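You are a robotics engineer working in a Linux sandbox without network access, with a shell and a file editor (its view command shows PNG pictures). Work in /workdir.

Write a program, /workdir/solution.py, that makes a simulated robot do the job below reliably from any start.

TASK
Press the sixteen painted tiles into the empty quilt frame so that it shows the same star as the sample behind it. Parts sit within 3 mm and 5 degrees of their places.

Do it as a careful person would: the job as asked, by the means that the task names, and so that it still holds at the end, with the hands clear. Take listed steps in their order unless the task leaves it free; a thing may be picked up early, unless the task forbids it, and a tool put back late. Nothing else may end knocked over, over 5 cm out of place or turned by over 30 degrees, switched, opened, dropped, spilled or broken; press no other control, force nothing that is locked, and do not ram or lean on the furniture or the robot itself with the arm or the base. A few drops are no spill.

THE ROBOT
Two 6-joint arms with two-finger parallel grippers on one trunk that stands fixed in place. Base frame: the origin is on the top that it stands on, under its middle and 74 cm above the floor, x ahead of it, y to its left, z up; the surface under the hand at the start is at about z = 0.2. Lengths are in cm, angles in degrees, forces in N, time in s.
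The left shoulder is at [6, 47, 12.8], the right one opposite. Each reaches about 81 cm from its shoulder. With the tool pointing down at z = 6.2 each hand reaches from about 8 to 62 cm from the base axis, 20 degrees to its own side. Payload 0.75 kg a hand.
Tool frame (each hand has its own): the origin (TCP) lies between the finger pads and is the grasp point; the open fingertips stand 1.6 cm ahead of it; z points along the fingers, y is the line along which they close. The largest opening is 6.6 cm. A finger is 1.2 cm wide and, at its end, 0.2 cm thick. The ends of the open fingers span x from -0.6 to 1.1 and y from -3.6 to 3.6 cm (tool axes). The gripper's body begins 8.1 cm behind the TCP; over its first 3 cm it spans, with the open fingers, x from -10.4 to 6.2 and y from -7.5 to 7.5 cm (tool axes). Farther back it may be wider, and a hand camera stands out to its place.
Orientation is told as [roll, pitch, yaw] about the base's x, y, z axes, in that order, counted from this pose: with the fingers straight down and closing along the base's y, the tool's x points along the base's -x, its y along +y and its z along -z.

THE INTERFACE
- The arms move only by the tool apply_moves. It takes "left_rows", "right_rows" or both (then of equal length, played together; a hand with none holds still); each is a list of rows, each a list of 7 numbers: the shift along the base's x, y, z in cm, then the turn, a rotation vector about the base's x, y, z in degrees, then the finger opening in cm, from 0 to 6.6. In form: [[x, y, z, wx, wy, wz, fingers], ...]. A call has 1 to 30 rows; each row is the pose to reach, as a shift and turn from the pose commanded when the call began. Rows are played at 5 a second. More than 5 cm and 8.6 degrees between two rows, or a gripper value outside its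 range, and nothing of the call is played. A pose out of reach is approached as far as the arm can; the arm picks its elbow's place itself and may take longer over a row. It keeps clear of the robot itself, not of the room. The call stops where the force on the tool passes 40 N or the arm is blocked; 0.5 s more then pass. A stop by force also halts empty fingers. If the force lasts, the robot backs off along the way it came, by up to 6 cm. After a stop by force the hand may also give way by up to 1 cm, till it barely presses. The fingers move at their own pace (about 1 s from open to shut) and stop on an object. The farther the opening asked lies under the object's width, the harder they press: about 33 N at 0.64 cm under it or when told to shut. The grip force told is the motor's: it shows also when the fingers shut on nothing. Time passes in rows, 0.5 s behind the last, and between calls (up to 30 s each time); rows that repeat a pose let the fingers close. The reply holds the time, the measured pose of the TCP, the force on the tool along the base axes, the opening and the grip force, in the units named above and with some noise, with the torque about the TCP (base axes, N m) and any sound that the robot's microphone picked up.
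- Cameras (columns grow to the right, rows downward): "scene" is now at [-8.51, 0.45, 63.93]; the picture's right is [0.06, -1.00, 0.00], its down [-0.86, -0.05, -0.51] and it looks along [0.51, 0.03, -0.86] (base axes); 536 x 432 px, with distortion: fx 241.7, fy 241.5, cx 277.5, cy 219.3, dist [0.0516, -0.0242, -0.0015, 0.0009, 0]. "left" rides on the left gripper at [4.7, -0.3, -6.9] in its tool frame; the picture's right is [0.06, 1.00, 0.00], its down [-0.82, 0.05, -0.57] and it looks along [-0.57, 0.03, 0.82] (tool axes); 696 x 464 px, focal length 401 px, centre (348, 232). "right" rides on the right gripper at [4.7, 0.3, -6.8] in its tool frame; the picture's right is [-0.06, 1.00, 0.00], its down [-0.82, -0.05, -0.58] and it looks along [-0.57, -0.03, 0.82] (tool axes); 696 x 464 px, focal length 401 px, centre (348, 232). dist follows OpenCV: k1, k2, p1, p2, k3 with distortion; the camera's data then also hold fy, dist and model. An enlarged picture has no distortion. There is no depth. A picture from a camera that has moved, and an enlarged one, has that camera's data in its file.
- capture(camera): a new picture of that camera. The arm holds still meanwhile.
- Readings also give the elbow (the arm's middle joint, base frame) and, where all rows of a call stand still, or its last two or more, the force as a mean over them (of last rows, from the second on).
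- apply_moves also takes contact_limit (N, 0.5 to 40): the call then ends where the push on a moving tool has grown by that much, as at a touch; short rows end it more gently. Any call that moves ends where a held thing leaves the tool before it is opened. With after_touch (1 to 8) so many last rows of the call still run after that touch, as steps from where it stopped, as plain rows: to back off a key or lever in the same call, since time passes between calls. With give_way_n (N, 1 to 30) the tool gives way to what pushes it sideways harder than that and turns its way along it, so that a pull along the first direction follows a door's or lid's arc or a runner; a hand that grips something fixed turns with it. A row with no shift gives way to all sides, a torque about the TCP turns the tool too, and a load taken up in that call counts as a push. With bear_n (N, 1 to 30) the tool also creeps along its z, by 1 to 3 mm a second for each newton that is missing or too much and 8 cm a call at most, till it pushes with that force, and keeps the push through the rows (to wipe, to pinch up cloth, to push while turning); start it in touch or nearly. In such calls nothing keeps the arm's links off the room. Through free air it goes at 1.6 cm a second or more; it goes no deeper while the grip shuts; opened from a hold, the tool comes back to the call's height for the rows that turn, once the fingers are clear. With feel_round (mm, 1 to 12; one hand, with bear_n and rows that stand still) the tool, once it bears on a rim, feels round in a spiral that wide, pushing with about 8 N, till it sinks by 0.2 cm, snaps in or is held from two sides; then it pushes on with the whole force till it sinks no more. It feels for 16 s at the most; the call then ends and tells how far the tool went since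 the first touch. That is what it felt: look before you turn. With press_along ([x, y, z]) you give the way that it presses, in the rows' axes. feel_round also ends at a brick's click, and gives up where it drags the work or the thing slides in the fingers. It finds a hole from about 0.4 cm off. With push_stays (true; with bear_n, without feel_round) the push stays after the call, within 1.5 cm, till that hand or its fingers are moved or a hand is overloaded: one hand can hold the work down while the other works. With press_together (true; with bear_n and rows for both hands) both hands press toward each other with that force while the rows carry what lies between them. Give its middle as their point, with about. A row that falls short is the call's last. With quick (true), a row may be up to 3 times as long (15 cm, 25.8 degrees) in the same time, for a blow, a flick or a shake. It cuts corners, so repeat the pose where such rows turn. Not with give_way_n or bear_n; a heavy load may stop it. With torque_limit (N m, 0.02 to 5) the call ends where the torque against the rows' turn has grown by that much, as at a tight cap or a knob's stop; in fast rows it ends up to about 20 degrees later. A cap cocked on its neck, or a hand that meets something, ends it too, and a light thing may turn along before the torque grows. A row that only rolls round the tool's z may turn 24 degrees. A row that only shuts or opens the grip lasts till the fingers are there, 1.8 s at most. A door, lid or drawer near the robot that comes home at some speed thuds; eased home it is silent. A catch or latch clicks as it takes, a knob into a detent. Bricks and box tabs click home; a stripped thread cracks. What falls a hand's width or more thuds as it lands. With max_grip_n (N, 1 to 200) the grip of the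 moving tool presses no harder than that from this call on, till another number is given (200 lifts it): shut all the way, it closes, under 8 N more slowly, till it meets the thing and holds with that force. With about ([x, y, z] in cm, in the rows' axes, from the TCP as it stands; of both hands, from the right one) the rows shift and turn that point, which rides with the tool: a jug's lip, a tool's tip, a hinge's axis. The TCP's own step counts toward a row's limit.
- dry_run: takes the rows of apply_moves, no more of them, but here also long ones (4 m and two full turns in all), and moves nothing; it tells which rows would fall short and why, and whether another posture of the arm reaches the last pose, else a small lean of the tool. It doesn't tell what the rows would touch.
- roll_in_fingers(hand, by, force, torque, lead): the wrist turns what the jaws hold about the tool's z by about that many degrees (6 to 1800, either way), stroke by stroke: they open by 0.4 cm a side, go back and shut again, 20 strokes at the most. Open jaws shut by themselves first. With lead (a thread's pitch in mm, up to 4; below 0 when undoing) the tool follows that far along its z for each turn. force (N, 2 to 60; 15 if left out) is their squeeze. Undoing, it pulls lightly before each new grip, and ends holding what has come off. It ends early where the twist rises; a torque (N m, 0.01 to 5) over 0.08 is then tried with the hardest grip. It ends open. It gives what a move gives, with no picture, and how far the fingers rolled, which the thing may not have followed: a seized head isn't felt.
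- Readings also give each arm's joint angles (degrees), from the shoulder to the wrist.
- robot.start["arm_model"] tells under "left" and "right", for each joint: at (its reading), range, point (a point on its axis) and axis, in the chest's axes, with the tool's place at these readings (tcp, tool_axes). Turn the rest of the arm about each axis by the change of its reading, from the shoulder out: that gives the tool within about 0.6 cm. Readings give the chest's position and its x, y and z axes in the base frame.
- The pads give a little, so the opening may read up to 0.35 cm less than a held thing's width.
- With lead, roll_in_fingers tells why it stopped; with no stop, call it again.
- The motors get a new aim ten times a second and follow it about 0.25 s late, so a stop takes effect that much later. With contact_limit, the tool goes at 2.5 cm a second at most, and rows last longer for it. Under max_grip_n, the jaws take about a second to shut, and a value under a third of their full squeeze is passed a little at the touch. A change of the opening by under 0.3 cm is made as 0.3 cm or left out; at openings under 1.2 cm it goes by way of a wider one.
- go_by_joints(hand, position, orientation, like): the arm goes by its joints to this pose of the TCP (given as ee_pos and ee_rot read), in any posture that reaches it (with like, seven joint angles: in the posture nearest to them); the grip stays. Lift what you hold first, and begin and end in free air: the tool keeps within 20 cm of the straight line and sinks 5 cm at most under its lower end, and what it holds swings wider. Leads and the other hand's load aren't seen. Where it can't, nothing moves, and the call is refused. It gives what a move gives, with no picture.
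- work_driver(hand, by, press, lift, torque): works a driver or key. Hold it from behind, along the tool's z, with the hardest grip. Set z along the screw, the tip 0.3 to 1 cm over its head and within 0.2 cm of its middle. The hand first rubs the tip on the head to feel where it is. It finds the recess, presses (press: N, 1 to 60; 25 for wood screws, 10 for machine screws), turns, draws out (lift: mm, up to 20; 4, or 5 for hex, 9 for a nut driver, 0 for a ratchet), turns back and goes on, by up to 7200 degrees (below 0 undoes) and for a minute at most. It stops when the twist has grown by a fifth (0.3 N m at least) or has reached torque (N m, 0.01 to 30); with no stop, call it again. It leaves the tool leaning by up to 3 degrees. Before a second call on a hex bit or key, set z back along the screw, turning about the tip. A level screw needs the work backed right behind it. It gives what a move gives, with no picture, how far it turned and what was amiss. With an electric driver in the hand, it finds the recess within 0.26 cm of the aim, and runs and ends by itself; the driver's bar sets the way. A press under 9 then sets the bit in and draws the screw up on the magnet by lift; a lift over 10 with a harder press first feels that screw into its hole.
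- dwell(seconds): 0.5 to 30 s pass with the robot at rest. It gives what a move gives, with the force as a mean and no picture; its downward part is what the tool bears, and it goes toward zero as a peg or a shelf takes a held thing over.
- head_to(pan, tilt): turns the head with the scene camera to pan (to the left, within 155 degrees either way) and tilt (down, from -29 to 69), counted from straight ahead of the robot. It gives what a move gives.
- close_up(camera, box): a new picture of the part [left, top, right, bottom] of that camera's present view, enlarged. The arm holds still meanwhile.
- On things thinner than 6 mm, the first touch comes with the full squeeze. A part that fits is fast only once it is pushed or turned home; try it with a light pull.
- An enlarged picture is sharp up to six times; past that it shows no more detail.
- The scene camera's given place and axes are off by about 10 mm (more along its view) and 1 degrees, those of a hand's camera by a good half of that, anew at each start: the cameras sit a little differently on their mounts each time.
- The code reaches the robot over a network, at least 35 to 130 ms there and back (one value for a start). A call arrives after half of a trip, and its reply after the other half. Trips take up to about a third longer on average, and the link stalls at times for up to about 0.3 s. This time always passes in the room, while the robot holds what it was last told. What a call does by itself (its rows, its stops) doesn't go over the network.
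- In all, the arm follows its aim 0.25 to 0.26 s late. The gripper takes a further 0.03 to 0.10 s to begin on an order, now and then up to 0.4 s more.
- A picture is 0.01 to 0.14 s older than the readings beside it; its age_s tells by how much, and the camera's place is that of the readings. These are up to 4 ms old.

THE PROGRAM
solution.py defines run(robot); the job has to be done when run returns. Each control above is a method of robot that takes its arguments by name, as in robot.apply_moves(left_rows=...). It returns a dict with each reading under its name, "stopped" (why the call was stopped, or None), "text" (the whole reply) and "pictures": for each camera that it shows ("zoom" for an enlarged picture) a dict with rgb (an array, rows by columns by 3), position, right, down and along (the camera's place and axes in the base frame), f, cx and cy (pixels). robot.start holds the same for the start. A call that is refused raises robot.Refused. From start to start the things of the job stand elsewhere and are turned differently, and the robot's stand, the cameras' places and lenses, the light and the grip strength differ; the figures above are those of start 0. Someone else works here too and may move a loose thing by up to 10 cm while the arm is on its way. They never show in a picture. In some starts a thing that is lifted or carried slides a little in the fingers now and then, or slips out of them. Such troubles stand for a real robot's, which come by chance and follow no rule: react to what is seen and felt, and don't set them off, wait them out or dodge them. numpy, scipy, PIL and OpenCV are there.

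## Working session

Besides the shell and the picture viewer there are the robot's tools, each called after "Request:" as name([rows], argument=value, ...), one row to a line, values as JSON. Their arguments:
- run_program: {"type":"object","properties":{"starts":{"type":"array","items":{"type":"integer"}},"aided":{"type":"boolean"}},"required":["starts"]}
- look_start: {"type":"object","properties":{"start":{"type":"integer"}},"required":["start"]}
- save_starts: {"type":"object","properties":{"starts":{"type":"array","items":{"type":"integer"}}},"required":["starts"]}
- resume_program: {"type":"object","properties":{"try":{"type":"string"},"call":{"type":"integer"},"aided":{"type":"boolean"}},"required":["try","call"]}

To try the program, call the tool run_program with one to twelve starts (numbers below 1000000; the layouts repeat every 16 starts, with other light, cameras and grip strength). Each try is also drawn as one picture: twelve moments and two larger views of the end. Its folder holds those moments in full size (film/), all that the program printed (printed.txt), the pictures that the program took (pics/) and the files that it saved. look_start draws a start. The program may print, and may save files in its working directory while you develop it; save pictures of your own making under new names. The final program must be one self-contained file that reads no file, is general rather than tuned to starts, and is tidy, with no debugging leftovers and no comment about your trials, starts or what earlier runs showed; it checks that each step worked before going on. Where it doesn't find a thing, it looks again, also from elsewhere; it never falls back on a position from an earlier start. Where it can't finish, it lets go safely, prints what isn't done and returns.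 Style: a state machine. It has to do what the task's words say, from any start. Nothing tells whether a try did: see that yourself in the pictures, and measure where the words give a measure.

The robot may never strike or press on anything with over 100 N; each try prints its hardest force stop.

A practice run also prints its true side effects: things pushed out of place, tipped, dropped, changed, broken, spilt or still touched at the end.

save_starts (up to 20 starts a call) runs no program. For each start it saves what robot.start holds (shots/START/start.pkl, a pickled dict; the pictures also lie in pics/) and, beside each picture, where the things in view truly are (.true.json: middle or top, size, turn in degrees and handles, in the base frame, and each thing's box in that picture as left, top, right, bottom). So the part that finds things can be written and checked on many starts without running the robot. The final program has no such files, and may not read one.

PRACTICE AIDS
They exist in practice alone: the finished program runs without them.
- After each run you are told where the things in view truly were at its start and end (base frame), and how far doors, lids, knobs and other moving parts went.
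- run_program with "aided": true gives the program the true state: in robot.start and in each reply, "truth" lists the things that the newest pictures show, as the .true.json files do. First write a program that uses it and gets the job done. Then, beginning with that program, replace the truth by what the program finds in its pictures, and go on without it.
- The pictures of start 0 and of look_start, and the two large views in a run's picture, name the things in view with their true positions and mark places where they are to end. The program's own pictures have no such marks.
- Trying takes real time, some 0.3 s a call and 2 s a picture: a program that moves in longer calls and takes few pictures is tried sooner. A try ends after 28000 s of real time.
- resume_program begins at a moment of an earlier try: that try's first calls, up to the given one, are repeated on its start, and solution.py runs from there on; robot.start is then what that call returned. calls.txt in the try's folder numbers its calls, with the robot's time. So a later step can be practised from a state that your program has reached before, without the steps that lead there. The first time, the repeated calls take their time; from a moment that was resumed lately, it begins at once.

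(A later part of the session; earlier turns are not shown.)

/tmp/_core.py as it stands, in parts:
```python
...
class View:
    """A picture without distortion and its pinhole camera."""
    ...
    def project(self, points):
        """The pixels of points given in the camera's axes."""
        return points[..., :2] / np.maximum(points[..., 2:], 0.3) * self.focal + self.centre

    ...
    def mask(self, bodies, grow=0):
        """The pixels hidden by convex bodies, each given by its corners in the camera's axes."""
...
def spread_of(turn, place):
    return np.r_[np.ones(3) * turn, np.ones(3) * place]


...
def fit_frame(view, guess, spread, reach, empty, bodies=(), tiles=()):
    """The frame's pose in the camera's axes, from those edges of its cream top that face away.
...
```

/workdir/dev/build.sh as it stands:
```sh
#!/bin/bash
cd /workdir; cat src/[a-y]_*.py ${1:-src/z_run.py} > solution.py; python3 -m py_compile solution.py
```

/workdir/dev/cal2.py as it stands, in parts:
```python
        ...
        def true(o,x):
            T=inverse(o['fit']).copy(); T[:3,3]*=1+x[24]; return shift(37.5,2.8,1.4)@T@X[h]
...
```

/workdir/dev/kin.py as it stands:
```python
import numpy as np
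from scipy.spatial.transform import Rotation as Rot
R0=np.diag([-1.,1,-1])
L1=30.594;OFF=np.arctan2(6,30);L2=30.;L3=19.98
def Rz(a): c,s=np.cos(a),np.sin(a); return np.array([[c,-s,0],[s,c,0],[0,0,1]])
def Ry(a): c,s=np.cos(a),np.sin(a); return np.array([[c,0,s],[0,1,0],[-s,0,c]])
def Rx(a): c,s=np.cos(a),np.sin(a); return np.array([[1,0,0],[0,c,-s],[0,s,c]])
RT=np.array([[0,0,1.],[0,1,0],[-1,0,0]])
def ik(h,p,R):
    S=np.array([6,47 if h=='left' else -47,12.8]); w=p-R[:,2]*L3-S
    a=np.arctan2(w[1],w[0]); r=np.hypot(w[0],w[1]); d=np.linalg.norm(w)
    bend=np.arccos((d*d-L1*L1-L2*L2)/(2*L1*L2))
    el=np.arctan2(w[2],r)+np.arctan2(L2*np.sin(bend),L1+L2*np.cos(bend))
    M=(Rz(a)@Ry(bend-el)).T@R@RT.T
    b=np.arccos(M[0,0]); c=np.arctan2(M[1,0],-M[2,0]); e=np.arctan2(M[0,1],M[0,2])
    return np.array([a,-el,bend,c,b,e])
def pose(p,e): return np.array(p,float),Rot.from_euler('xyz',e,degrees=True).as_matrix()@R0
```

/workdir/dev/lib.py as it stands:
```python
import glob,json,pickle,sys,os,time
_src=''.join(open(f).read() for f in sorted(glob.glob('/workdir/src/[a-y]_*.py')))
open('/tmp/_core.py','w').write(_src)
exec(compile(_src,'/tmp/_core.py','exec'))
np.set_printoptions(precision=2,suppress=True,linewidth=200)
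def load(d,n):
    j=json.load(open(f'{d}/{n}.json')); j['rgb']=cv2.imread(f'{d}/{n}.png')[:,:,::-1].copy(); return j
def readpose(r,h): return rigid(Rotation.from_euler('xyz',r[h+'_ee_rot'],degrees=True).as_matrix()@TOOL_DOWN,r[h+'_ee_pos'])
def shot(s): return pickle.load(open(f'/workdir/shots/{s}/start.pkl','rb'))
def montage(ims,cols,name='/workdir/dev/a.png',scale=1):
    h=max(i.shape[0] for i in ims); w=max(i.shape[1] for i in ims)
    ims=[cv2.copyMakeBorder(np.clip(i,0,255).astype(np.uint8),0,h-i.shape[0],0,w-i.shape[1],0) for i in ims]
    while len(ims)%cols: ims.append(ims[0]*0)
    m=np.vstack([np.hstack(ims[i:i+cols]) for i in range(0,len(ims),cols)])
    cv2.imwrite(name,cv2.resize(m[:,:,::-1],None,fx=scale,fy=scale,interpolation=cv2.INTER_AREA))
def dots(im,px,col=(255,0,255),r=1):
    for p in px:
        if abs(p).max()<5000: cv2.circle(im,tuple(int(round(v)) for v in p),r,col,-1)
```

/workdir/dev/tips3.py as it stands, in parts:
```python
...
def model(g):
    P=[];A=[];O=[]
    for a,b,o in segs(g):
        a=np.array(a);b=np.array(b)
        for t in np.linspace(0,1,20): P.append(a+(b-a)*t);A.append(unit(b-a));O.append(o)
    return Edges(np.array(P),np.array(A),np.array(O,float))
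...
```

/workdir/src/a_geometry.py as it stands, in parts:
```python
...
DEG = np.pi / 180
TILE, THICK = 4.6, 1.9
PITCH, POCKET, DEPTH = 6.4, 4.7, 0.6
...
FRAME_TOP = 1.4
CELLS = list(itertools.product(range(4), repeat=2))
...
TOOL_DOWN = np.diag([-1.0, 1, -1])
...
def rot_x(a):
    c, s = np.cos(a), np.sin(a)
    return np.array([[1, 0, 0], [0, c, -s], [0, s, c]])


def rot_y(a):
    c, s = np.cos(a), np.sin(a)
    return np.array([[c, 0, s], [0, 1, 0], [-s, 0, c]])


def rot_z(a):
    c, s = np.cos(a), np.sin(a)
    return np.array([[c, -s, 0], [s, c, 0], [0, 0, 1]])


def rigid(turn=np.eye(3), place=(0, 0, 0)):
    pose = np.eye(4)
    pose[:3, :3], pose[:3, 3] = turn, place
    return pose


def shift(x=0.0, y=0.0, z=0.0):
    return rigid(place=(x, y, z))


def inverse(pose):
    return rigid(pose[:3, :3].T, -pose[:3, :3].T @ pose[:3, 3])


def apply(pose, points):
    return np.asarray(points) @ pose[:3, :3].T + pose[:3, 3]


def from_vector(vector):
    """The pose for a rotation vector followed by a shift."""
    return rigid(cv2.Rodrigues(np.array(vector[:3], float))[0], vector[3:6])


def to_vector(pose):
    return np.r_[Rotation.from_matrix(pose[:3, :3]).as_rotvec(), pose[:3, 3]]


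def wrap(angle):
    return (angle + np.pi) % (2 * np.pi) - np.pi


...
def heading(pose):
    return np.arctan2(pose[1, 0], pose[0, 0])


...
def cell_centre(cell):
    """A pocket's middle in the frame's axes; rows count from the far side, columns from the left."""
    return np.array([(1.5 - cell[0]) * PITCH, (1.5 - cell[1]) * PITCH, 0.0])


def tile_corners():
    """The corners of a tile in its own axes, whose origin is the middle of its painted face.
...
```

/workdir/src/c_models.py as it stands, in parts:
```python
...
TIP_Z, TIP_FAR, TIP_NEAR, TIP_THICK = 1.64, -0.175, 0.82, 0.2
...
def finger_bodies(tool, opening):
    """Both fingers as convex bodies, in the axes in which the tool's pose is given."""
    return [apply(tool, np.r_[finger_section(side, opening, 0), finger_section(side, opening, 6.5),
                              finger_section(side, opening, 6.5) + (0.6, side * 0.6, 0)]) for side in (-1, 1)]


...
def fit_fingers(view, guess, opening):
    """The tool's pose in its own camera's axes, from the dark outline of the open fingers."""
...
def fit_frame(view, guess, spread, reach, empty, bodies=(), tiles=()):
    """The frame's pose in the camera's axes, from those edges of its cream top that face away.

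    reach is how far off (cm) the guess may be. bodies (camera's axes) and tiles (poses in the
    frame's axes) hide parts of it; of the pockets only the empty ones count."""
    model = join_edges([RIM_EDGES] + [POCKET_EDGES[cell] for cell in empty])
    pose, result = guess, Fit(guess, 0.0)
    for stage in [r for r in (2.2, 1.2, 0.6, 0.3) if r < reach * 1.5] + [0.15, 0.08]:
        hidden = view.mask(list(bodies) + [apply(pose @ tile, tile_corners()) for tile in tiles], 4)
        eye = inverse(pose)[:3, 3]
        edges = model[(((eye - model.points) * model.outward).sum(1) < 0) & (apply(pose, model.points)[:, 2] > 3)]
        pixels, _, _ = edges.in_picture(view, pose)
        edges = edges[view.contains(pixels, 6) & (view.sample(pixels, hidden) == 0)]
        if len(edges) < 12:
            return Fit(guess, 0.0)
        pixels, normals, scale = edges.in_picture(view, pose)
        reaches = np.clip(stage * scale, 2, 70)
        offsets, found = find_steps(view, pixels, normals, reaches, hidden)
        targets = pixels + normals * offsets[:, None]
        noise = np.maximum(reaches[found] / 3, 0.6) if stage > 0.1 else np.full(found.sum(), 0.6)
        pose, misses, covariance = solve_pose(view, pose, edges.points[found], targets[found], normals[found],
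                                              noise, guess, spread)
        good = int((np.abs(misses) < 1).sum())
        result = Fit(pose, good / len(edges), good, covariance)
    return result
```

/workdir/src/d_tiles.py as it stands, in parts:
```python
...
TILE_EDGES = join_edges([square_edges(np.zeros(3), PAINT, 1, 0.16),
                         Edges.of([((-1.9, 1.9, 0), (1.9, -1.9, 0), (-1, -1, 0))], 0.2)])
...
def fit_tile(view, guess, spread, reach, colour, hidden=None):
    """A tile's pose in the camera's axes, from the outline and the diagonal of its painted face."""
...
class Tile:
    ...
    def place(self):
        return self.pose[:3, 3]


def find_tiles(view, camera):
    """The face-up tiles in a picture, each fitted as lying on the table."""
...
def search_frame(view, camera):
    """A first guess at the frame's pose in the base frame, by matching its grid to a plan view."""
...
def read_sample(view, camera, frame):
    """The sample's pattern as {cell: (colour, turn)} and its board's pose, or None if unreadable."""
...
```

Request:
run_program(starts=[10,11,1,15])

```text
start 10: the program ran to its end; ended at 6 s after 9 calls; force stops 0; side effects: none; picture: runs/006_start10/film.png
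truly, at the start (base frame, cm): green and cream tile middle [19.0, 1.2, 1.0], turned 154.0 degrees; green and cream tile middle [17.3, -36.5, 1.0], turned -88.0 degrees; green and cream tile middle [49.0, 19.2, 1.0], turned 106.0 degrees; green and cream tile middle [32.6, 15.4, 1.0], turned -91.0 degrees; red and cream tile middle [24.0, -42.9, 1.0], turned -14.0 degrees; red and cream tile middle [46.1, -32.7, 1.0], turned 29.0 degrees; red and cream tile middle [21.1, 16.4, 1.0], turned -67.0 degrees; red and cream tile middle [26.5, 4.5, 1.0], turned -163.0 degrees; red and cream tile middle [32.8, 24.1, 1.0], turned -111.0 degrees; red and cream tile middle [45.5, 11.2, 1.0], turned -98.0 degrees; red and cream tile middle [40.1, -49.9, 1.0], turned 157.0 degrees; red and cream tile middle [34.4, -33.5, 1.0], turned -52.0 degrees; blue and yellow tile middle [33.8, -42.6, 1.0], turned 101.0 degrees; blue and yellow tile middle [11.7, 18.3, 1.0], turned -75.0 degrees; blue and yellow tile middle [47.8, -42.3, 1.0], turned -95.0 degrees; blue and yellow tile middle [14.2, -28.4, 1.0], turned 108.0 degrees
truly, at the end (base frame, cm): green and cream tile middle [19.0, 1.2, 1.0], turned 154.0 degrees; green and cream tile middle [17.3, -36.5, 1.0], turned -88.0 degrees; green and cream tile middle [49.0, 19.2, 1.0], turned 106.0 degrees; green and cream tile middle [32.6, 15.4, 1.0], turned -91.0 degrees; red and cream tile middle [24.0, -42.9, 1.0], turned -14.0 degrees; red and cream tile middle [46.1, -32.7, 1.0], turned 29.0 degrees; red and cream tile middle [21.1, 16.4, 1.0], turned -67.0 degrees; red and cream tile middle [26.5, 4.5, 1.0], turned -163.0 degrees; red and cream tile middle [32.8, 24.1, 1.0], turned -111.0 degrees; red and cream tile middle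 [45.5, 11.2, 1.0], turned -98.0 degrees; red and cream tile middle [40.1, -49.9, 1.0], turned 157.0 degrees; red and cream tile middle [34.4, -33.5, 1.0], turned -52.0 degrees; blue and yellow tile middle [33.8, -42.6, 1.0], turned 101.0 degrees; blue and yellow tile middle [11.7, 18.3, 1.0], turned -75.0 degrees; blue and yellow tile middle [47.8, -42.3, 1.0], turned -95.0 degrees; blue and yellow tile middle [14.2, -28.4, 1.0], turned 108.0 degrees

start 11: the program ran to its end; ended at 5 s after 9 calls; force stops 0; side effects: none; picture: runs/006_start11/film.png
truly, at the start (base frame, cm): green and cream tile middle [11.5, 7.0, 1.0], turned -68.0 degrees; green and cream tile middle [22.8, -39.0, 1.0], turned -106.0 degrees; green and cream tile middle [39.5, 26.4, 1.0], turned 91.0 degrees; green and cream tile middle [32.0, 25.8, 1.0], turned 76.0 degrees; red and cream tile middle [16.3, -31.1, 1.0], turned -14.0 degrees; red and cream tile middle [46.4, -23.0, 1.0], turned 143.0 degrees; red and cream tile middle [19.7, 20.7, 1.0], turned -72.0 degrees; red and cream tile middle [30.6, 15.3, 1.0], turned 175.0 degrees; red and cream tile middle [35.2, 37.6, 1.0], turned -105.0 degrees; red and cream tile middle [41.3, 17.3, 1.0], turned -106.0 degrees; red and cream tile middle [42.6, -42.0, 1.0], turned 140.0 degrees; red and cream tile middle [37.1, -21.3, 1.0], turned -97.0 degrees; blue and yellow tile middle [30.5, -30.1, 1.0], turned 76.0 degrees; blue and yellow tile middle [21.2, 39.7, 1.0], turned -118.0 degrees; blue and yellow tile middle [37.9, -28.5, 1.0], turned -63.0 degrees; blue and yellow tile middle [15.9, -21.5, 1.0], turned 55.0 degrees
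truly, at the end (base frame, cm): green and cream tile middle [11.5, 7.0, 1.0], turned -68.0 degrees; green and cream tile middle [22.8, -39.0, 1.0], turned -106.0 degrees; green and cream tile middle [39.5, 26.4, 1.0], turned 91.0 degrees; green and cream tile middle [32.0, 25.8, 1.0], turned 76.0 degrees; red and cream tile middle [16.3, -31.1, 1.0], turned -14.0 degrees; red and cream tile middle [46.4, -23.0, 1.0], turned 143.0 degrees; red and cream tile middle [19.7, 20.7, 1.0], turned -72.0 degrees; red and cream tile middle [30.6, 15.3, 1.0], turned 175.0 degrees; red and cream tile middle [35.2, 37.6, 1.0], turned -105.0 degrees; red and cream tile middle [41.3, 17.3, 1.0], turned -106.0 degrees; red and cream tile middle [42.6, -42.0, 1.0], turned 140.0 degrees; red and cream tile middle [37.1, -21.3, 1.0], turned -97.0 degrees; blue and yellow tile middle [30.5, -30.1, 1.0], turned 76.0 degrees; blue and yellow tile middle [21.2, 39.7, 1.0], turned -118.0 degrees; blue and yellow tile middle [37.9, -28.5, 1.0], turned -63.0 degrees; blue and yellow tile middle [15.9, -21.5, 1.0], turned 55.0 degrees

start 1: the program ran to its end; ended at 5 s after 9 calls; force stops 0; side effects: none; picture: runs/006_start1/film.png
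truly, at the start (base frame, cm): green and cream tile middle [17.9, 23.8, 1.0], turned -99.0 degrees; green and cream tile middle [9.4, -32.5, 1.0], turned -118.0 degrees; green and cream tile middle [46.4, 27.1, 1.0], turned 97.0 degrees; green and cream tile middle [26.1, 31.0, 1.0], turned 91.0 degrees; red and cream tile middle [20.0, -30.4, 1.0], turned -17.0 degrees; red and cream tile middle [45.7, -14.9, 1.0], turned 32.0 degrees; red and cream tile middle [19.5, 32.0, 1.0], turned -84.0 degrees; red and cream tile middle [26.8, 23.3, 1.0], turned -175.0 degrees; red and cream tile middle [34.2, 31.0, 1.0], turned 79.0 degrees; red and cream tile middle [34.9, 22.7, 1.0], turned -100.0 degrees; red and cream tile middle [33.6, -36.5, 1.0], turned 161.0 degrees; red and cream tile middle [34.9, -17.6, 1.0], turned 44.0 degrees; blue and yellow tile middle [27.6, -29.5, 1.0], turned 92.0 degrees; blue and yellow tile middle [33.4, 44.7, 1.0], turned -126.0 degrees; blue and yellow tile middle [42.1, -26.2, 1.0], turned -105.0 degrees; blue and yellow tile middle [19.1, -15.8, 1.0], turned 72.0 degrees
truly, at the end (base frame, cm): green and cream tile middle [17.9, 23.8, 1.0], turned -99.0 degrees; green and cream tile middle [9.4, -32.5, 1.0], turned -118.0 degrees; green and cream tile middle [46.4, 27.1, 1.0], turned 97.0 degrees; green and cream tile middle [26.1, 31.0, 1.0], turned 91.0 degrees; red and cream tile middle [20.0, -30.4, 1.0], turned -17.0 degrees; red and cream tile middle [45.7, -14.9, 1.0], turned 32.0 degrees; red and cream tile middle [19.5, 32.0, 1.0], turned -84.0 degrees; red and cream tile middle [26.8, 23.3, 1.0], turned -175.0 degrees; red and cream tile middle [34.2, 31.0, 1.0], turned 79.0 degrees; red and cream tile middle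 [34.9, 22.7, 1.0], turned -100.0 degrees; red and cream tile middle [33.6, -36.5, 1.0], turned 161.0 degrees; red and cream tile middle [34.9, -17.6, 1.0], turned 44.0 degrees; blue and yellow tile middle [27.6, -29.5, 1.0], turned 92.0 degrees; blue and yellow tile middle [33.4, 44.7, 1.0], turned -126.0 degrees; blue and yellow tile middle [42.1, -26.2, 1.0], turned -105.0 degrees; blue and yellow tile middle [19.1, -15.8, 1.0], turned 72.0 degrees

start 15: the program ran to its end; ended at 6 s after 9 calls; force stops 0; side effects: none; picture: runs/006_start15/film.png
truly, at the start (base frame, cm): green and cream tile middle [14.5, 16.0, 1.0], turned -98.0 degrees; green and cream tile middle [16.9, -28.8, 1.0], turned -124.0 degrees; green and cream tile middle [41.1, 30.5, 1.0], turned 80.0 degrees; green and cream tile middle [33.8, 28.0, 1.0], turned -85.0 degrees; red and cream tile middle [25.4, -31.4, 1.0], turned 2.0 degrees; red and cream tile middle [45.5, -21.5, 1.0], turned 29.0 degrees; red and cream tile middle [24.3, 25.7, 1.0], turned -111.0 degrees; red and cream tile middle [32.2, 16.9, 1.0], turned 112.0 degrees; red and cream tile middle [37.5, 37.8, 1.0], turned 20.0 degrees; red and cream tile middle [44.3, 17.7, 1.0], turned -127.0 degrees; red and cream tile middle [43.0, -42.2, 1.0], turned -156.0 degrees; red and cream tile middle [33.0, -22.4, 1.0], turned -120.0 degrees; blue and yellow tile middle [31.9, -33.2, 1.0], turned 99.0 degrees; blue and yellow tile middle [16.9, 31.7, 1.0], turned 168.0 degrees; blue and yellow tile middle [53.6, -28.1, 1.0], turned 118.0 degrees; blue and yellow tile middle [14.2, -13.9, 1.0], turned 96.0 degrees
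truly, at the end (base frame, cm): green and cream tile middle [14.5, 16.0, 1.0], turned -98.0 degrees; green and cream tile middle [16.9, -28.8, 1.0], turned -124.0 degrees; green and cream tile middle [41.1, 30.5, 1.0], turned 80.0 degrees; green and cream tile middle [33.8, 28.0, 1.0], turned -85.0 degrees; red and cream tile middle [25.4, -31.4, 1.0], turned 2.0 degrees; red and cream tile middle [45.5, -21.5, 1.0], turned 29.0 degrees; red and cream tile middle [24.3, 25.7, 1.0], turned -111.0 degrees; red and cream tile middle [32.2, 16.9, 1.0], turned 112.0 degrees; red and cream tile middle [37.5, 37.8, 1.0], turned 20.0 degrees; red and cream tile middle [44.3, 17.7, 1.0], turned -127.0 degrees; red and cream tile middle [43.0, -42.2, 1.0], turned -156.0 degrees; red and cream tile middle [33.0, -22.4, 1.0], turned -120.0 degrees; blue and yellow tile middle [31.9, -33.2, 1.0], turned 99.0 degrees; blue and yellow tile middle [16.9, 31.7, 1.0], turned 168.0 degrees; blue and yellow tile middle [53.6, -28.1, 1.0], turned 118.0 degrees; blue and yellow tile middle [14.2, -13.9, 1.0], turned 96.0 degrees
```

```bash
cd /workdir; cat > dev/surv.py <<'E'
exec(open('/workdir/dev/lib.py').read())
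ims=[]
for s in (10,11,1,15):
    d=f'runs/006_start{s}/pics'; names=sorted(n[:-4] for n in os.listdir(d) if n.endswith('zoom.png'))
    V=[View(load(d,n)) for n in names]
    t=time.time()
    g=search_frame(V[0],V[0].pose)
    f=fit_frame(V[0],inverse(V[0].pose)@g,spread_of(1.5*DEG,1.5),1.0,CELLS)
    seen=V[0].pose@f.pose; F=rigid(rot_z(heading(seen)),(*seen[:2,3],FRAME_TOP)); cam=F@inverse(f.pose)
    print(s,'frame',round(f.support,2),to_vector(seen)/spread_of(DEG,1),round(time.time()-t,2),[v.rgb.shape[:2]+(round(v.focal),) for v in V])
    T=json.load(open(f'shots/{s}/pics/000_scene.true.json'))['things']; C=np.array([x['centre'] for x in T]); E=[]
    for v in V[:3]:
        im=v.rgb.copy()
        for tl in find_tiles(v,cam):
            k=np.linalg.norm(C[:,:2]-tl.place[:2],axis=1).argmin()
            if np.linalg.norm(C[k,:2]-tl.place[:2])<3: E.append([*(tl.place-C[k]),wrap(heading(tl.pose)-T[k]['yaw']*DEG)/DEG,tl.support,k])
            else: print('  extra',tl.colour,tl.place,tl.support)
            dots(im,v.project(apply(inverse(cam)@tl.pose,TILE_EDGES.points[::3])),r=0)
        ims.append(im)
    E=np.array(E); print('  found',len(set(E[:,5])),'mean',E.mean(0),'std',E.std(0),'min sup',E[:,4].min())
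    r=read_sample(V[3],cam,F); ims.append(V[3].rgb)
    print('  ',r and [' '.join(r[0][i,j][0][0]+str(int(round(r[0][i,j][1]/DEG/90))) for j in range(4)) for i in range(4)], r and (r[1][:3,3],r[1][:3,2]),round(time.time()-t,2))
montage(ims[:8],4,scale=.85)
for s in range(16):
    p=shot(s)['pictures']['scene']; K=np.array([[p['f'],0,p['cx']-.5],[0,p['fy'],p['cy']-.5],[0,0,1]])
    p['rgb']=cv2.undistort(p['rgb'],K,p['dist']); v=View(p); g=search_frame(v,v.pose)
    print(s,g[:2,3],round(heading(g)/DEG),end='; ')
E
python3 dev/surv.py
```

```text
10 frame 1.0 [ 1.26  0.84  0.6  35.13 -9.73  0.11] 0.1 [(434, 536, 599), (434, 536, 614), (434, 536, 614), (434, 536, 677)]
  extra red [ 56.66 -22.82   1.89] 0.4645669291338583
  extra red [ 57.45 -16.09   1.9 ] 0.41732283464566927
  extra red [ 66.23 -33.05   1.91] 0.30708661417322836
  extra green [ 56.   -29.36   1.9 ] 0.3937007874015748
  extra green [57.82 -9.35  1.9 ] 0.4015748031496063
  extra blue [ 66.78 -25.67   1.91] 0.31496062992125984
  extra red [ 56.67 -22.82   1.89] 0.49606299212598426
  extra red [ 57.46 -16.09   1.9 ] 0.3937007874015748
  extra green [ 56.19 -29.58   1.91] 0.33070866141732286
  found 16 mean [  -1.07    2.3     0.89 -101.33    0.89    7.22] std [  0.3    0.14   0.01 148.18   0.06   4.32] min sup 0.7716535433070866
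   ['g0 r1 r2 g3', 'r3 b3 b2 r0', 'r2 b0 b1 r1', 'g1 r0 r3 g2'] (array([ 58.53, -18.94,  13.18]), array([-0.86,  0.13,  0.49])) 0.61
11 frame 1.0 [-0.03 -0.44  0.53 36.51 -2.55  1.22] 0.1 [(434, 536, 599), (434, 536, 614), (434, 536, 617), (434, 536, 676)]
  extra red [54.97 12.13  1.89] 0.4094488188976378
  extra red [57.53  5.64  1.9 ] 0.49606299212598426
  extra green [52.13 18.03  1.89] 0.5669291338582677
  extra green [59.13 -0.71  1.89] 0.5433070866141733
  extra red [55.16 12.05  1.9 ] 0.41732283464566927
  extra green [52.63 18.19  1.92] 0.5354330708661418
  found 16 mean [   0.34   -0.58    0.9  -165.1     0.84    7.68] std [ 0.28  0.11  0.01 70.42  0.06  4.52] min sup 0.7086614173228346
   ['g0 r1 r2 g3', 'r3 b3 b2 r0', 'r2 b0 b1 r1', 'g1 r0 r3 g2'] (array([56.96,  9.79, 13.76]), array([-0.82, -0.3 ,  0.48])) 0.59
1 frame 1.0 [ 0.52 -0.41 -1.25 32.57  2.7   1.87] 0.09 [(434, 536, 600), (434, 536, 615), (434, 536, 618), (434, 536, 675)]
  extra red [58.02  2.92  1.9 ] 0.36220472440944884
  extra red [58.14  9.64  1.91] 0.4015748031496063
  extra green [57.07 -3.73  1.9 ] 0.5669291338582677
  extra green [58.02 16.39  1.92] 0.3858267716535433
  found 16 mean [  1.45  -0.3    0.89 178.64   0.87   7.64] std [0.57 0.23 0.01 0.32 0.07 4.67] min sup 0.7401574803149606
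   ['g0 r1 r2 g3', 'r3 b3 b2 r0', 'r2 b0 b1 r1', 'g1 r0 r3 g2'] (array([58.74,  5.8 , 13.77]), array([-0.89,  0.03,  0.45])) 0.55
15 frame 1.0 [-0.1   0.12 -0.37 34.6  -1.56  1.68] 0.09 [(434, 536, 599), (434, 536, 611), (434, 536, 618), (434, 536, 679)]
  extra red [57.09 -9.78  1.9 ] 0.44881889763779526
  extra red [58.72 -3.08  1.9 ] 0.47244094488188976
  extra green [ 54.91 -16.03   1.89] 0.6062992125984252
  extra green [60.05  3.47  1.9 ] 0.36220472440944884
  extra green [ 55.46 -16.08   1.9 ] 0.41732283464566927
  found 16 mean [ -1.53   0.49   0.89 124.19   0.86   7.38] std [  0.16   0.08   0.01 129.68   0.08   4.67] min sup 0.6771653543307087
   ['g0 r1 r2 g3', 'r3 b3 b2 r0', 'r2 b0 b1 r1', 'g1 r0 r3 g2'] (array([58.53, -7.14, 13.78]), array([-0.85,  0.21,  0.48])) 0.58
0 [37.7  2.9] 0; 1 [32.6  2.3] -2; 2 [37.1 -1.6] 0; 3 [34.7  0.8] 0; 4 [35.9 -2.2] 0; 5 [36.5 -1.3] 0; 6 [30.2  1.7] -2; 7 [36.5 -2.5] 0; 8 [36.2 -1.6] 0; 9 [35.6 -0.7] 0; 10 [34.7 -9.4] 0; 11 [36.2 -2.5] 0; 12 [32.3  4.7] 0; 13 [34.7 -3.1] 2; 14 [29.9  4.1] 0; 15 [34.7 -1.6] 0; 
```

View /workdir/dev/a.png

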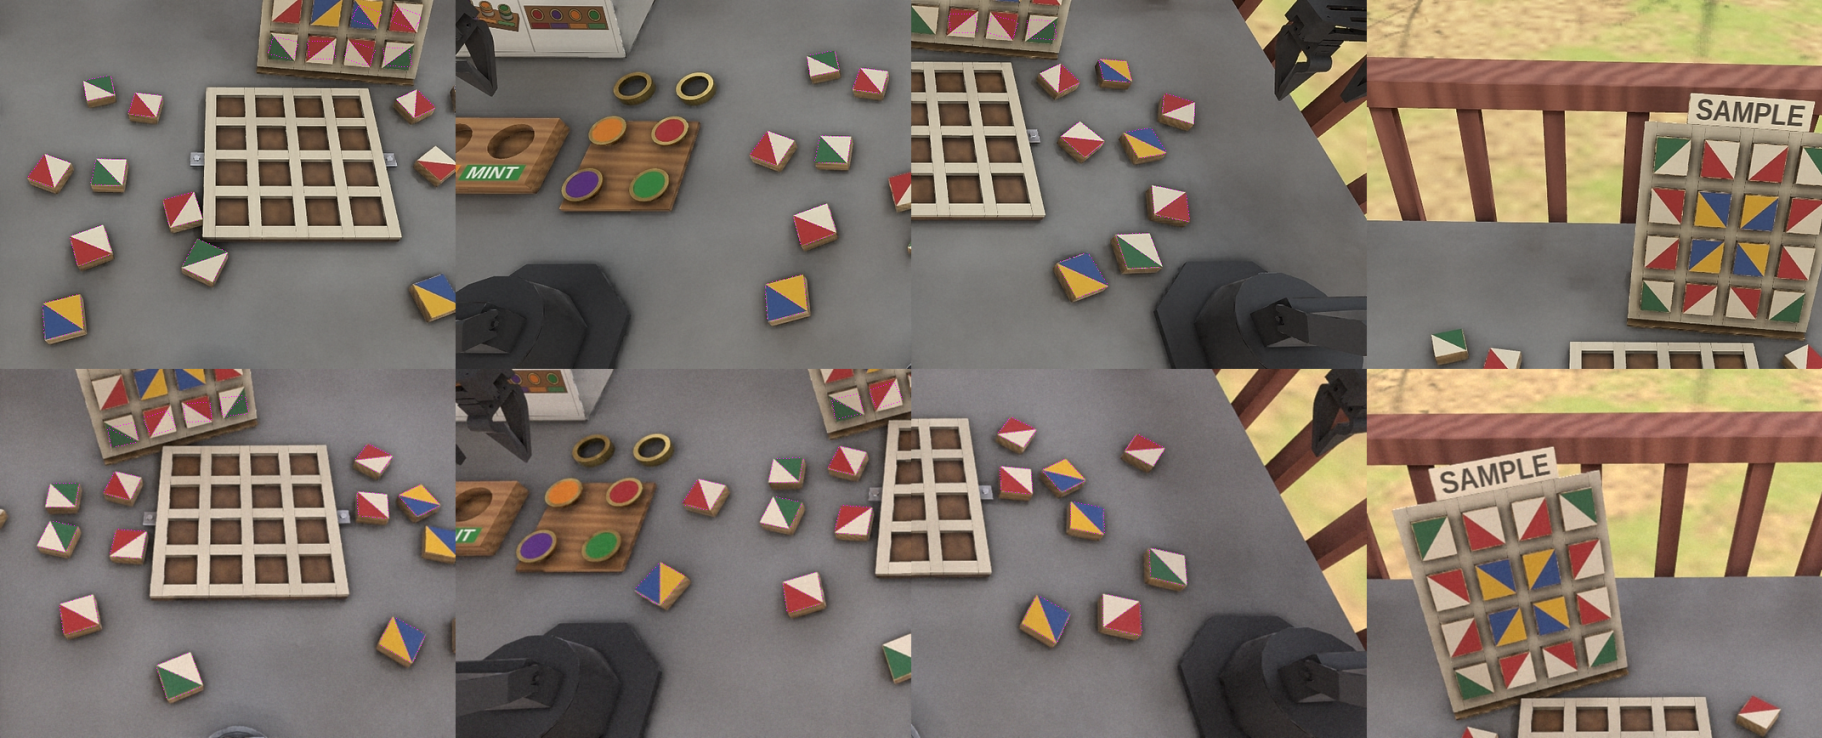

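```bash
cd /workdir; cat > dev/q3.py <<'E'
import pickle,sys; sys.path.insert(0,'dev')
from kin import *
np.set_printoptions(precision=2,suppress=True,linewidth=200,sign=' ',floatmode='fixed')
log=pickle.load(open('runs/004_start0/log.pkl','rb'))
pc=pr=None
for n,l in enumerate(log):
    h=l['h'];r=l['r']
    if h!='left' or not l['tag'].startswith('fine'): continue
    qc=np.degrees(ik(h,*pose(l['p'],l['e']))); qr=np.degrees(ik(h,*pose(r[h+'_ee_pos'],r[h+'_ee_rot'])))
    if pc is not None and l['tag']!='fine1': print('dc',qc-pc,'dq',qr-pr,'lag',qc-qr)
    pc,pr=qc,qr
E
python3 dev/q3.py
```

```text
dc [ 0.10  0.10 -0.16 -0.01  0.06  0.11] dq [-0.01  0.04  0.09  0.05 -0.04 -0.04] lag [-0.88  0.57 -0.44  1.27 -1.24 -1.47]
dc [ 0.10  0.10 -0.16 -0.01  0.06  0.11] dq [ 0.02  0.07  0.06  0.00 -0.13  0.01] lag [-0.80  0.59 -0.66  1.26 -1.05 -1.38]
dc [ 0.10  0.10 -0.16 -0.01  0.06  0.11] dq [-0.02  0.26 -0.10  0.01  0.07 -0.03] lag [-0.68  0.43 -0.73  1.25 -1.06 -1.23]
dc [ 0.10  0.10 -0.16 -0.01  0.06  0.11] dq [ 0.04  0.14 -0.08 -0.04  0.08  0.05] lag [-0.62  0.39 -0.81  1.28 -1.08 -1.18]
dc [ 0.20  0.19 -0.33 -0.01  0.12  0.22] dq [ 0.16  0.12  0.03  0.05 -0.06 -0.07] lag [-0.57  0.46 -1.17  1.22 -0.90 -0.89]
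dc [ 0.20  0.20 -0.33 -0.01  0.12  0.22] dq [ 0.06  0.21 -0.55 -0.01  0.34  0.08] lag [-0.43  0.45 -0.95  1.21 -1.11 -0.76]
dc [ 0.20  0.20 -0.34 -0.01  0.12  0.22] dq [ 0.23  0.23 -0.38 -0.01  0.13  0.24] lag [-0.46  0.41 -0.91  1.20 -1.12 -0.78]
dc [-0.10 -0.10  0.17  0.01 -0.06 -0.11] dq [ 0.00  0.03 -0.05 -0.00  0.02  0.01] lag [-0.56  0.28 -0.69  1.21 -1.20 -0.90]
dc [-0.10 -0.10  0.17  0.01 -0.06 -0.11] dq [ 0.03 -0.02  0.04 -0.05 -0.10  0.05] lag [-0.70  0.21 -0.57  1.27 -1.16 -1.05]
dc [-0.10 -0.10  0.17  0.01 -0.06 -0.11] dq [ 0.00  0.03 -0.04 -0.00  0.00  0.00] lag [-0.80  0.08 -0.36  1.27 -1.22 -1.17]
dc [-0.10 -0.10  0.17  0.01 -0.06 -0.11] dq [-0.01  0.04 -0.05  0.00  0.01 -0.01] lag [-0.89 -0.06 -0.15  1.28 -1.29 -1.26]
dc [-0.20 -0.19  0.33  0.01 -0.12 -0.22] dq [-0.00 -0.08  0.16  0.04 -0.21 -0.02] lag [-1.09 -0.18  0.03  1.25 -1.20 -1.46]
dc [-0.20 -0.19  0.33  0.01 -0.12 -0.22] dq [-0.22 -0.01  0.48 -0.02 -0.10 -0.14] lag [-1.08 -0.35 -0.12  1.28 -1.22 -1.54]
dc [-0.21 -0.19  0.32  0.01 -0.12 -0.22] dq [-0.18  0.03  0.21 -0.04 -0.09 -0.18] lag [-1.10 -0.57 -0.01  1.33 -1.24 -1.58]
dc [ 0.00 -0.06 -0.10 -0.00  0.16  0.01] dq [-0.00  0.14 -0.46 -0.01  0.32  0.02] lag [-0.97  0.24 -0.58  1.25 -1.22 -1.43]
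dc [ 0.00 -0.05 -0.11 -0.00  0.16  0.01] dq [ 0.01  0.04 -0.07 -0.04  0.17  0.02] lag [-0.98  0.15 -0.62  1.29 -1.23 -1.44]
dc [ 0.00 -0.05 -0.11 -0.00  0.16  0.01] dq [-0.02 -0.02  0.01  0.05  0.10 -0.04] lag [-0.96  0.11 -0.73  1.23 -1.17 -1.39]
dc [ 0.00 -0.05 -0.11 -0.00  0.16  0.01] dq [-0.01  0.03 -0.27  0.04  0.10 -0.01] lag [-0.95  0.02 -0.57  1.19 -1.11 -1.37]
dc [ 0.00 -0.11 -0.22 -0.01  0.32  0.03] dq [-0.02  0.00 -0.16  0.01  0.39 -0.01] lag [-0.92 -0.09 -0.62  1.18 -1.17 -1.33]
dc [ 0.00 -0.10 -0.22 -0.01  0.32  0.03] dq [ 0.01  0.01 -0.07 -0.04  0.20  0.03] lag [-0.94 -0.20 -0.77  1.21 -1.05 -1.33]
dc [ 0.00 -0.10 -0.22 -0.01  0.32  0.03] dq [ 0.01 -0.02 -0.02 -0.04  0.17  0.02] lag [-0.94 -0.28 -0.98  1.25 -0.89 -1.32]
dc [ 0.00  0.05  0.11  0.00 -0.16 -0.01] dq [-0.01  0.02 -0.08 -0.00  0.06 -0.01] lag [-0.93 -0.26 -0.78  1.25 -1.11 -1.33]
dc [ 0.00  0.05  0.11  0.00 -0.16 -0.01] dq [-0.03 -0.02 -0.01  0.09 -0.02 -0.06] lag [-0.90 -0.19 -0.67  1.17 -1.25 -1.29]
dc [ 0.00  0.05  0.11  0.00 -0.16 -0.01] dq [ 0.07  0.00  0.01 -0.10 -0.20  0.09] lag [-0.97 -0.14 -0.57  1.27 -1.22 -1.39]
dc [ 0.00  0.05  0.11  0.00 -0.16 -0.01] dq [-0.01  0.02 -0.03 -0.00  0.01 -0.01] lag [-0.96 -0.10 -0.43  1.27 -1.39 -1.40]
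dc [ 0.00  0.11  0.22  0.01 -0.32 -0.03] dq [-0.06 -0.01  0.01  0.08 -0.49 -0.08] lag [-0.91  0.01 -0.22  1.20 -1.23 -1.35]
dc [ 0.00  0.11  0.21  0.01 -0.32 -0.03] dq [ 0.01  0.03 -0.01 -0.05 -0.11  0.02] lag [-0.91  0.09  0.00  1.26 -1.44 -1.39]
dc [ 0.00  0.11  0.21  0.01 -0.32 -0.03] dq [-0.02 -0.06  0.15  0.04 -0.44 -0.03] lag [-0.90  0.26  0.07  1.23 -1.32 -1.39]
```

```bash
cd /workdir; cat > src/e_arm.py <<'E'
# ---------------------------------------------------------------- the arms

OPEN = 6.6
TOOL_ON_WRIST = np.array([[0.0, 0, 1], [0, 1, 0], [-1, 0, 0]])
WAIST, SHOULDER, ELBOW, TWIST, BEND, ROLL = range(6)


class Linkage:
    """An arm's nominal kinematics: waist, shoulder, elbow and a wrist of twist, bend and roll."""

    def __init__(self, model, chest):
        points = np.array(model["point"], float)
        self.shoulder = points[1] + chest
        self.upper = np.linalg.norm(points[3] - points[1])
        self.fore = np.linalg.norm(points[5] - points[3])
        self.hand = np.linalg.norm(model["tcp"] - points[5])

    def forward(self, q):
        upper = rot_z(q[WAIST]) @ rot_y(q[SHOULDER])
        fore = upper @ rot_y(q[ELBOW])
        tool = fore @ rot_x(q[TWIST]) @ rot_y(q[BEND]) @ rot_x(q[ROLL]) @ TOOL_ON_WRIST
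        return rigid(tool, self.shoulder + upper[:, 0] * self.upper + fore[:, 0] * self.fore + tool[:, 2] * self.hand)

    def solve(self, pose):
        """The joint angles for a pose; out of reach, those of the stretched arm."""
        wrist = pose[:3, 3] - pose[:3, 2] * self.hand - self.shoulder
        waist = np.arctan2(wrist[1], wrist[0])
        cosine = (wrist @ wrist - self.upper ** 2 - self.fore ** 2) / (2 * self.upper * self.fore)
        elbow = np.arccos(np.clip(cosine, -1, 1))
        shoulder = -np.arctan2(wrist[2], np.hypot(*wrist[:2])) \
            - np.arctan2(self.fore * np.sin(elbow), self.upper + self.fore * np.cos(elbow))
        rest = (rot_z(waist) @ rot_y(shoulder + elbow)).T @ pose[:3, :3] @ TOOL_ON_WRIST.T
        return np.array([waist, shoulder, elbow, np.arctan2(rest[1, 0], -rest[2, 0]),
                         np.arccos(np.clip(rest[0, 0], -1, 1)), np.arctan2(rest[0, 1], rest[0, 2])])


class Calibration:
    """Where the hand truly is for given motor angles: joint, base and tool offsets in a Kalman filter."""

    PRIOR = np.r_[np.array([1.5, 1.5, 1.5, 3, 3, 3]) * DEG, np.array([0.3, 0.3, 1.5]) * DEG, 2, 2, 0.5,
                  spread_of(0.6 * DEG, 0.2)]
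    DRIFT = np.r_[np.full(6, 0.015 * DEG), np.zeros(12)]
    FLOOR = spread_of(0.07 * DEG, 0.02)

    def __init__(self, linkage):
        self.linkage = linkage
        self.covariance = np.diag(self.PRIOR ** 2)
        self.set(np.zeros(18))

    def set(self, state):
        self.state, self.base, self.tool = state, from_vector(state[6:12]), from_vector(state[12:])

    def pose(self, q):
        return self.base @ self.linkage.forward(q + self.state[:6]) @ self.tool

    def joints(self, pose):
        return self.linkage.solve(inverse(self.base) @ pose @ inverse(self.tool)) - self.state[:6]

    def learn(self, q, thing, seen, covariance):
        """Take in that a thing of known pose was seen at a pose in the tool's axes."""
        def miss(state):
            self.set(state)
            return to_vector(inverse(thing) @ self.pose(q) @ seen)

        start, state = self.state, self.state
        prior = self.covariance + np.diag(self.DRIFT ** 2)
        for _ in range(3):
            base = miss(state)
            jacobian = np.array([(miss(state + step) - base) / 1e-4 for step in np.eye(18) * 1e-4]).T
            gain = prior @ jacobian.T @ np.linalg.inv(jacobian @ prior @ jacobian.T + covariance + np.diag(self.FLOOR ** 2))
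            state = start - gain @ (base + jacobian @ (start - state))
        self.covariance = (np.eye(18) - gain @ jacobian) @ prior
        self.set(state)


class Arm:
    """One arm with its hand and camera.

    Each joint trails its command by up to a friction band. The arm keeps track of where in that
    band each command stands (its play) and leads the joints by it, so that they arrive."""

    def __init__(self, robot, name):
        self.robot, self.name = robot, name
        self.side = 1 if name == "left" else -1
        self.linkage = Linkage(robot.start["arm_model"][name], np.array(robot.start["chest position"], float))
        self.model = Calibration(self.linkage)
        self.band = np.array([0.3, 0.55, 0.45, 0.25, 0.2, 0.35]) * DEG
        self.play = np.zeros(6)
        self.opening = OPEN
        self.tool_in_camera = None
        self.take_readings(robot.start)

    def take_readings(self, reply):
        turn = Rotation.from_euler("xyz", reply[self.name + "_ee_rot"], degrees=True).as_matrix()
        self.reading = rigid(turn @ TOOL_DOWN, reply[self.name + "_ee_pos"])
        self.q = self.linkage.solve(self.reading)
        self.width = reply[self.name + "_grip_width"]
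        self.force = np.array(reply.get(self.name + "_mean force", reply[self.name + "_contact_force"]), float)
        self.reply = reply

    @property
    def pose(self):
        return self.model.pose(self.q)

    def send(self, commands, opening=None, **options):
        """Play joint commands as rows. Returns False if the robot stopped on the way."""
        self.opening = self.opening if opening is None else opening
        origin = self.linkage.forward(self.q + self.play)
        poses = [self.linkage.forward(command) for command in commands]
        while poses:
            rows = []
            for pose in poses[:30]:
                turn = Rotation.from_matrix(pose[:3, :3] @ origin[:3, :3].T).as_rotvec(degrees=True)
                if rows and np.linalg.norm(turn) > 170:
                    break
                rows.append([float(v) for v in (*(pose[:3, 3] - origin[:3, 3]), *turn, self.opening)])
            reply = self.robot.apply_moves(**{self.name + "_rows": rows}, **options)
            self.take_readings(reply)
            if reply["stopped"]:
                self.play = np.zeros(6)
                return False
            origin, poses = poses[len(rows) - 1], poses[len(rows):]
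        return True

    def follow(self, path, opening=None, **options):
        """Take the joints through a list of angles, each joint led by its friction band."""
        commands, play, before = [], self.play, self.q
        for q in path:
            moving = np.abs(q - before) > 1e-5
            play = play + np.clip(np.where(moving, np.sign(q - before) * self.band, play) - play, -DEG, DEG)
            commands.append(q + play)
            before = q
        start = self.q
        arrived = self.send(commands + commands[-1:], opening, **options)
        if arrived:
            short = np.abs(path[-1] - start) < 1.5 * DEG
            self.play = np.clip(np.where(short, commands[-1] - self.q, play), -self.band, self.band)
        return arrived

    def glide(self, goal, pace=0.8, opening=None, **options):
        """A short move to joint angles, easing in at about pace cm a row."""
        step = to_vector(inverse(self.linkage.forward(self.q)) @ self.linkage.forward(goal))
        count = 1 + int(max(np.linalg.norm(step[3:]) / pace, np.linalg.norm(step[:3]) / (3 * DEG)))
        shares = 1 - (1 - np.arange(1, count + 1) / count) ** 1.5
        return self.follow([self.q + (goal - self.q) * share for share in shares], opening, **options)

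    def nudge(self, change):
        """Turn some joints a little while the commands of the others rest in the middle of their bands."""
        command = self.q + change + np.sign(change) * self.band
        if self.send([command] * 2):
            self.play = np.clip(command - self.q, -self.band, self.band)

    def set_fingers(self, opening, rows=1):
        return self.send([self.q + self.play] * rows, opening)

    def measure_friction(self):
        """Find each joint's band from the motion that is lost on turning back."""
        swing, lost = np.array([2, -2.5, 2.5, 2, 2, 2.5]) * DEG * (self.side, 1, 1, 1, 1, 1), []
        self.play = np.zeros(6)
        for sign in (1, -1, 1):
            start = self.q
            if not self.send([start + sign * swing * share for share in (0.4, 0.7, 0.9, 1, 1)]):
                return
            lost.append(np.abs(swing) - np.abs(self.q - start))
        self.band = np.clip(np.mean(lost[1:], axis=0) / 2, 0.08 * DEG, 1.1 * DEG)
        self.play = np.sign(swing) * self.band

    def look(self):
        """A picture of the hand's camera, and that camera's pose as far as the arm knows it."""
        view = View(self.robot.capture(camera=self.name)["pictures"][self.name])
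        if self.tool_in_camera is None:
            return view, view.pose
        return view, self.pose @ inverse(self.tool_in_camera)

    def fingers(self):
        return finger_bodies(self.tool_in_camera, self.width)


E
cat > dev/exp_ins.py <<'E'
import pickle
np.set_printoptions(precision=2,suppress=True,linewidth=200)
U=spread_of(DEG,1)
GD=0.85
def grasp(side,lean):
    R=rot_z(side*90*DEG)@rot_y(lean)@TOOL_DOWN
    return rigid(R,np.array([0,0,-GD])-R@[0.32,0,TIP_Z])
def line(arm,goal,pace=2.5,opening=None):
    q0=arm.q;q1=arm.model.joints(goal); p0=arm.pose
    n=int(max(np.linalg.norm(goal[:3,3]-p0[:3,3])/pace,abs(q1-q0).max()/DEG/5))+2
    path=[]
    for i in range(1,n+1):
        s=1-(1-i/n)**1.2; P=arm.model.pose(q0+(q1-q0)*s); P[:3,3]=p0[:3,3]+(goal[:3,3]-p0[:3,3])*s
        path.append(arm.model.joints(P))
    arm.follow(path,opening)
def run(robot):
    A={h:Arm(robot,h) for h in('left','right')}
    for a in A.values(): line(a,rigid(TOOL_DOWN,(25,47*a.side,25)))
    robot.head_to(pan=0,tilt=55)
    v=View(robot.capture(camera='scene')['pictures']['scene'])
    def close(xs,ys,zs):
        px=v.project(apply(inverse(v.pose),np.array(list(itertools.product(xs,ys,zs)),float)))
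        lo=np.maximum(px.min(0),0); hi=np.minimum(px.max(0),np.array(v.rgb.shape[1::-1]))
        return View(robot.close_up(camera='scene',box=[int(a) for a in (*lo,*hi)])['pictures']['zoom'])
    V=close((8,62),(-28,28),(0,))
    g=search_frame(V,V.pose); f=fit_frame(V,inverse(V.pose)@g,spread_of(1.5*DEG,1.5),1.0,CELLS)
    seen=V.pose@f.pose; F=rigid(rot_z(heading(seen)),(*seen[:2,3],FRAME_TOP)); cam=F@inverse(f.pose)
    tiles=[t for t in find_tiles(close((3,62),(-58,-8),(0,)),cam) if t.support>.65]
    a=A['right']; placed=[]
    def see_frame(reach,bodies=(),vc=None,spread=spread_of(4*DEG,2)):
        v,c=vc or a.look()
        f=fit_frame(v,inverse(c)@F,spread,reach,CELLS,a.fingers()+list(bodies),placed)
        print('  frame',round(f.support,2),f.count,to_vector(inverse(F)@c@f.pose)/U,'sd',np.sqrt(np.diag(f.covariance))/U)
        a.model.learn(a.q,F,inverse(a.tool_in_camera)@f.pose,f.covariance); return f
    line(a,F@rigid(TOOL_DOWN,(-7,-7,13)))
    a.measure_friction(); print('band',a.band/DEG)
    v,c=a.look(); ff=fit_fingers(v,inverse(v.pose)@a.reading,a.width); a.tool_in_camera=ff.pose; print(ff.support)
    see_frame(2.2,vc=(v,a.pose@inverse(ff.pose)))
    line(a,F@rigid(rot_z(80*DEG)@rot_y(-10*DEG)@TOOL_DOWN,(0,-10,10))); see_frame(1.2)
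    line(a,F@rigid(rot_z(170*DEG)@TOOL_DOWN,(0,-8,12))); see_frame(1.2)
    for tile,cell,offs in zip(sorted(tiles,key=lambda t:-t.place[1]),[(2,2),(3,2)],[[0],[.3,.2,.12,.08,.05,0]]):
        side=int(round(-heading(tile.pose)/DEG/90)); G=grasp(side,0)
        line(a,tile.pose@G@shift(z=-5),opening=5.8)
        v,c=a.look(); f=fit_tile(v,inverse(c)@tile.pose,spread_of(3*DEG,1),1.0,tile.colour,v.mask(a.fingers(),3))
        T=c@f.pose; print('tile',f.support,to_vector(inverse(tile.pose)@T)/U,T[:3,3],'sd',np.sqrt(np.diag(f.covariance))/U)
        T=rigid(rot_z(heading(T)),T[:3,3]); goal=T@G
        for k in range(3):
            a.glide(a.model.joints(goal)); e=to_vector(inverse(goal)@a.pose); print('  arrive',e/U,a.force)
            if abs(e[3:]).max()<.1: break
        v,c=a.look(); f=fit_tile(v,inverse(c)@T,spread_of(3*DEG,1),.35,tile.colour,v.mask(a.fingers(),3)); print('  low',f.support,to_vector(inverse(T)@c@f.pose)/U)
        a.set_fingers(0.); print('  closed',a.width,a.reply['right_grasp_force'],a.force)
        a.glide(a.model.joints(shift(z=5)@a.pose))
        P=F@rigid(place=cell_centre(cell))@rigid(rot_z(-side*90*DEG)); H=inverse(G)
        def measure():
            v,c=a.look(); f=fit_tile(v,a.tool_in_camera@H,spread_of(5*DEG,.5),.5,tile.colour,v.mask(a.fingers(),0))
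            h=inverse(a.tool_in_camera)@f.pose
            print('  held',round(f.support,2),to_vector(G@h)/U,'sd',np.sqrt(np.diag(f.covariance))/U)
            ff=see_frame(.6,[apply(f.pose,tile_corners())],(v,c),spread_of(1*DEG,.3))
            return h,a.pose@inverse(a.tool_in_camera)@ff.pose@inverse(F)@P
        line(a,P@shift(z=THICK+3.5)@G)
        H,Pk=measure()
        for off in offs:
            a.glide(a.model.joints(Pk@shift(z=THICK+.5)@inverse(H)))
            H,Pk=measure()
            def state(q): 
                B=inverse(Pk)@a.model.pose(q)@H@shift(z=-THICK); return to_vector(B)
            def crossing(q):
                d=np.zeros(6); d[SHOULDER]=.01; s0=state(q); s1=state(q+d); return s0+(s1-s0)*(0-s0[5])/(s1[5]-s0[5])
            print('  above',state(a.q)/U)
            for k in range(8):
                e=crossing(a.q)-[0,0,0,0,off,0]; print('    miss',e/U,state(a.q)[5].round(2))
                if abs(e[3:5]).max()<.025 and abs(e[2])<.3*DEG: break
                J=np.array([(crossing(a.q+np.eye(6)[j]*1e-3)-crossing(a.q))[2:5]/1e-3 for j in(TWIST,BEND,ROLL)]).T
                d=np.linalg.solve(J,-e[2:5]); d[abs(d)<np.array([.04,.04,.2])*DEG]=0
                a.nudge(np.r_[0,0,0,d])
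            d=np.zeros(6); d[SHOULDER]=.01; rate=(state(a.q+d)[5]-state(a.q)[5])/.01
            d[SHOULDER]=(-.45-state(a.q)[5])/rate
            a.glide(a.q+d,pace=.25); s=state(a.q); print('  off',off,'down',s/U,a.force,a.reply['stopped'])
            if s[5]<-.2: break
            a.glide(a.model.joints(shift(z=1.5)@a.pose))
        measure()
        for n in (6,12,20,28):
            a.send([a.q+a.play]*5,bear_n=n); print('  bear',n,state(a.q)/U,a.force,[l for l in a.reply['text'].split('\n') if not l.startswith(('left','right_','chest','head','time','right joints'))])
        measure()
        a.set_fingers(5.4); print('  opened',state(a.q)/U,a.force)
        a.glide(a.model.joints(shift(z=4.5)@a.pose))
        v,c=a.look(); placed.append(inverse(F)@P@shift(z=THICK-DEPTH)); ff=see_frame(.6,vc=(v,c))
        f=fit_tile(v,ff.pose@placed[-1],spread_of(5*DEG,.5),.5,tile.colour,v.mask(a.fingers(),3))
        print('  placed',f.support,to_vector(inverse(ff.pose@placed[-1])@f.pose)/U)
    line(a,rigid(TOOL_DOWN,(25,-47,25)))
E
python3 - <<'E'
s=open('/workdir/src/c_models.py').read()
s=s.replace("[apply(pose @ tile, tile_corners()) for tile in tiles], 4)","[apply(pose @ tile, tile_corners()[:4]) for tile in tiles], 4)")
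open('/workdir/src/c_models.py','w').write(s)
s=open('/workdir/src/e_arm.py').read()
old=s[s.index("        swing, lost = np.array"):s.index("    def look(self)")]
new='''        swing = np.array([1.2 * self.side, -1.5, 1.5, 1.2, 1.2, 1.5]) * DEG
        middle, lags = self.q + self.play, []
        for sign in (1, -1, 1):
            command = self.q + self.play
            goal = middle + sign * swing
            if not self.send([command + (goal - command) * share for share in (0.4, 0.7, 0.9, 1, 1)]):
                return
            self.play = goal - self.q
            lags.append(self.play * np.sign(swing))
        self.band = np.clip(((lags[0] + lags[2]) / 2 - lags[1]) / 2, 0.08 * DEG, 1.1 * DEG)
        self.play = np.sign(swing) * self.band

'''
open('/workdir/src/e_arm.py','w').write(s.replace(old,new))
E
dev/build.sh dev/exp_ins.py
```

```text
(no output)
```

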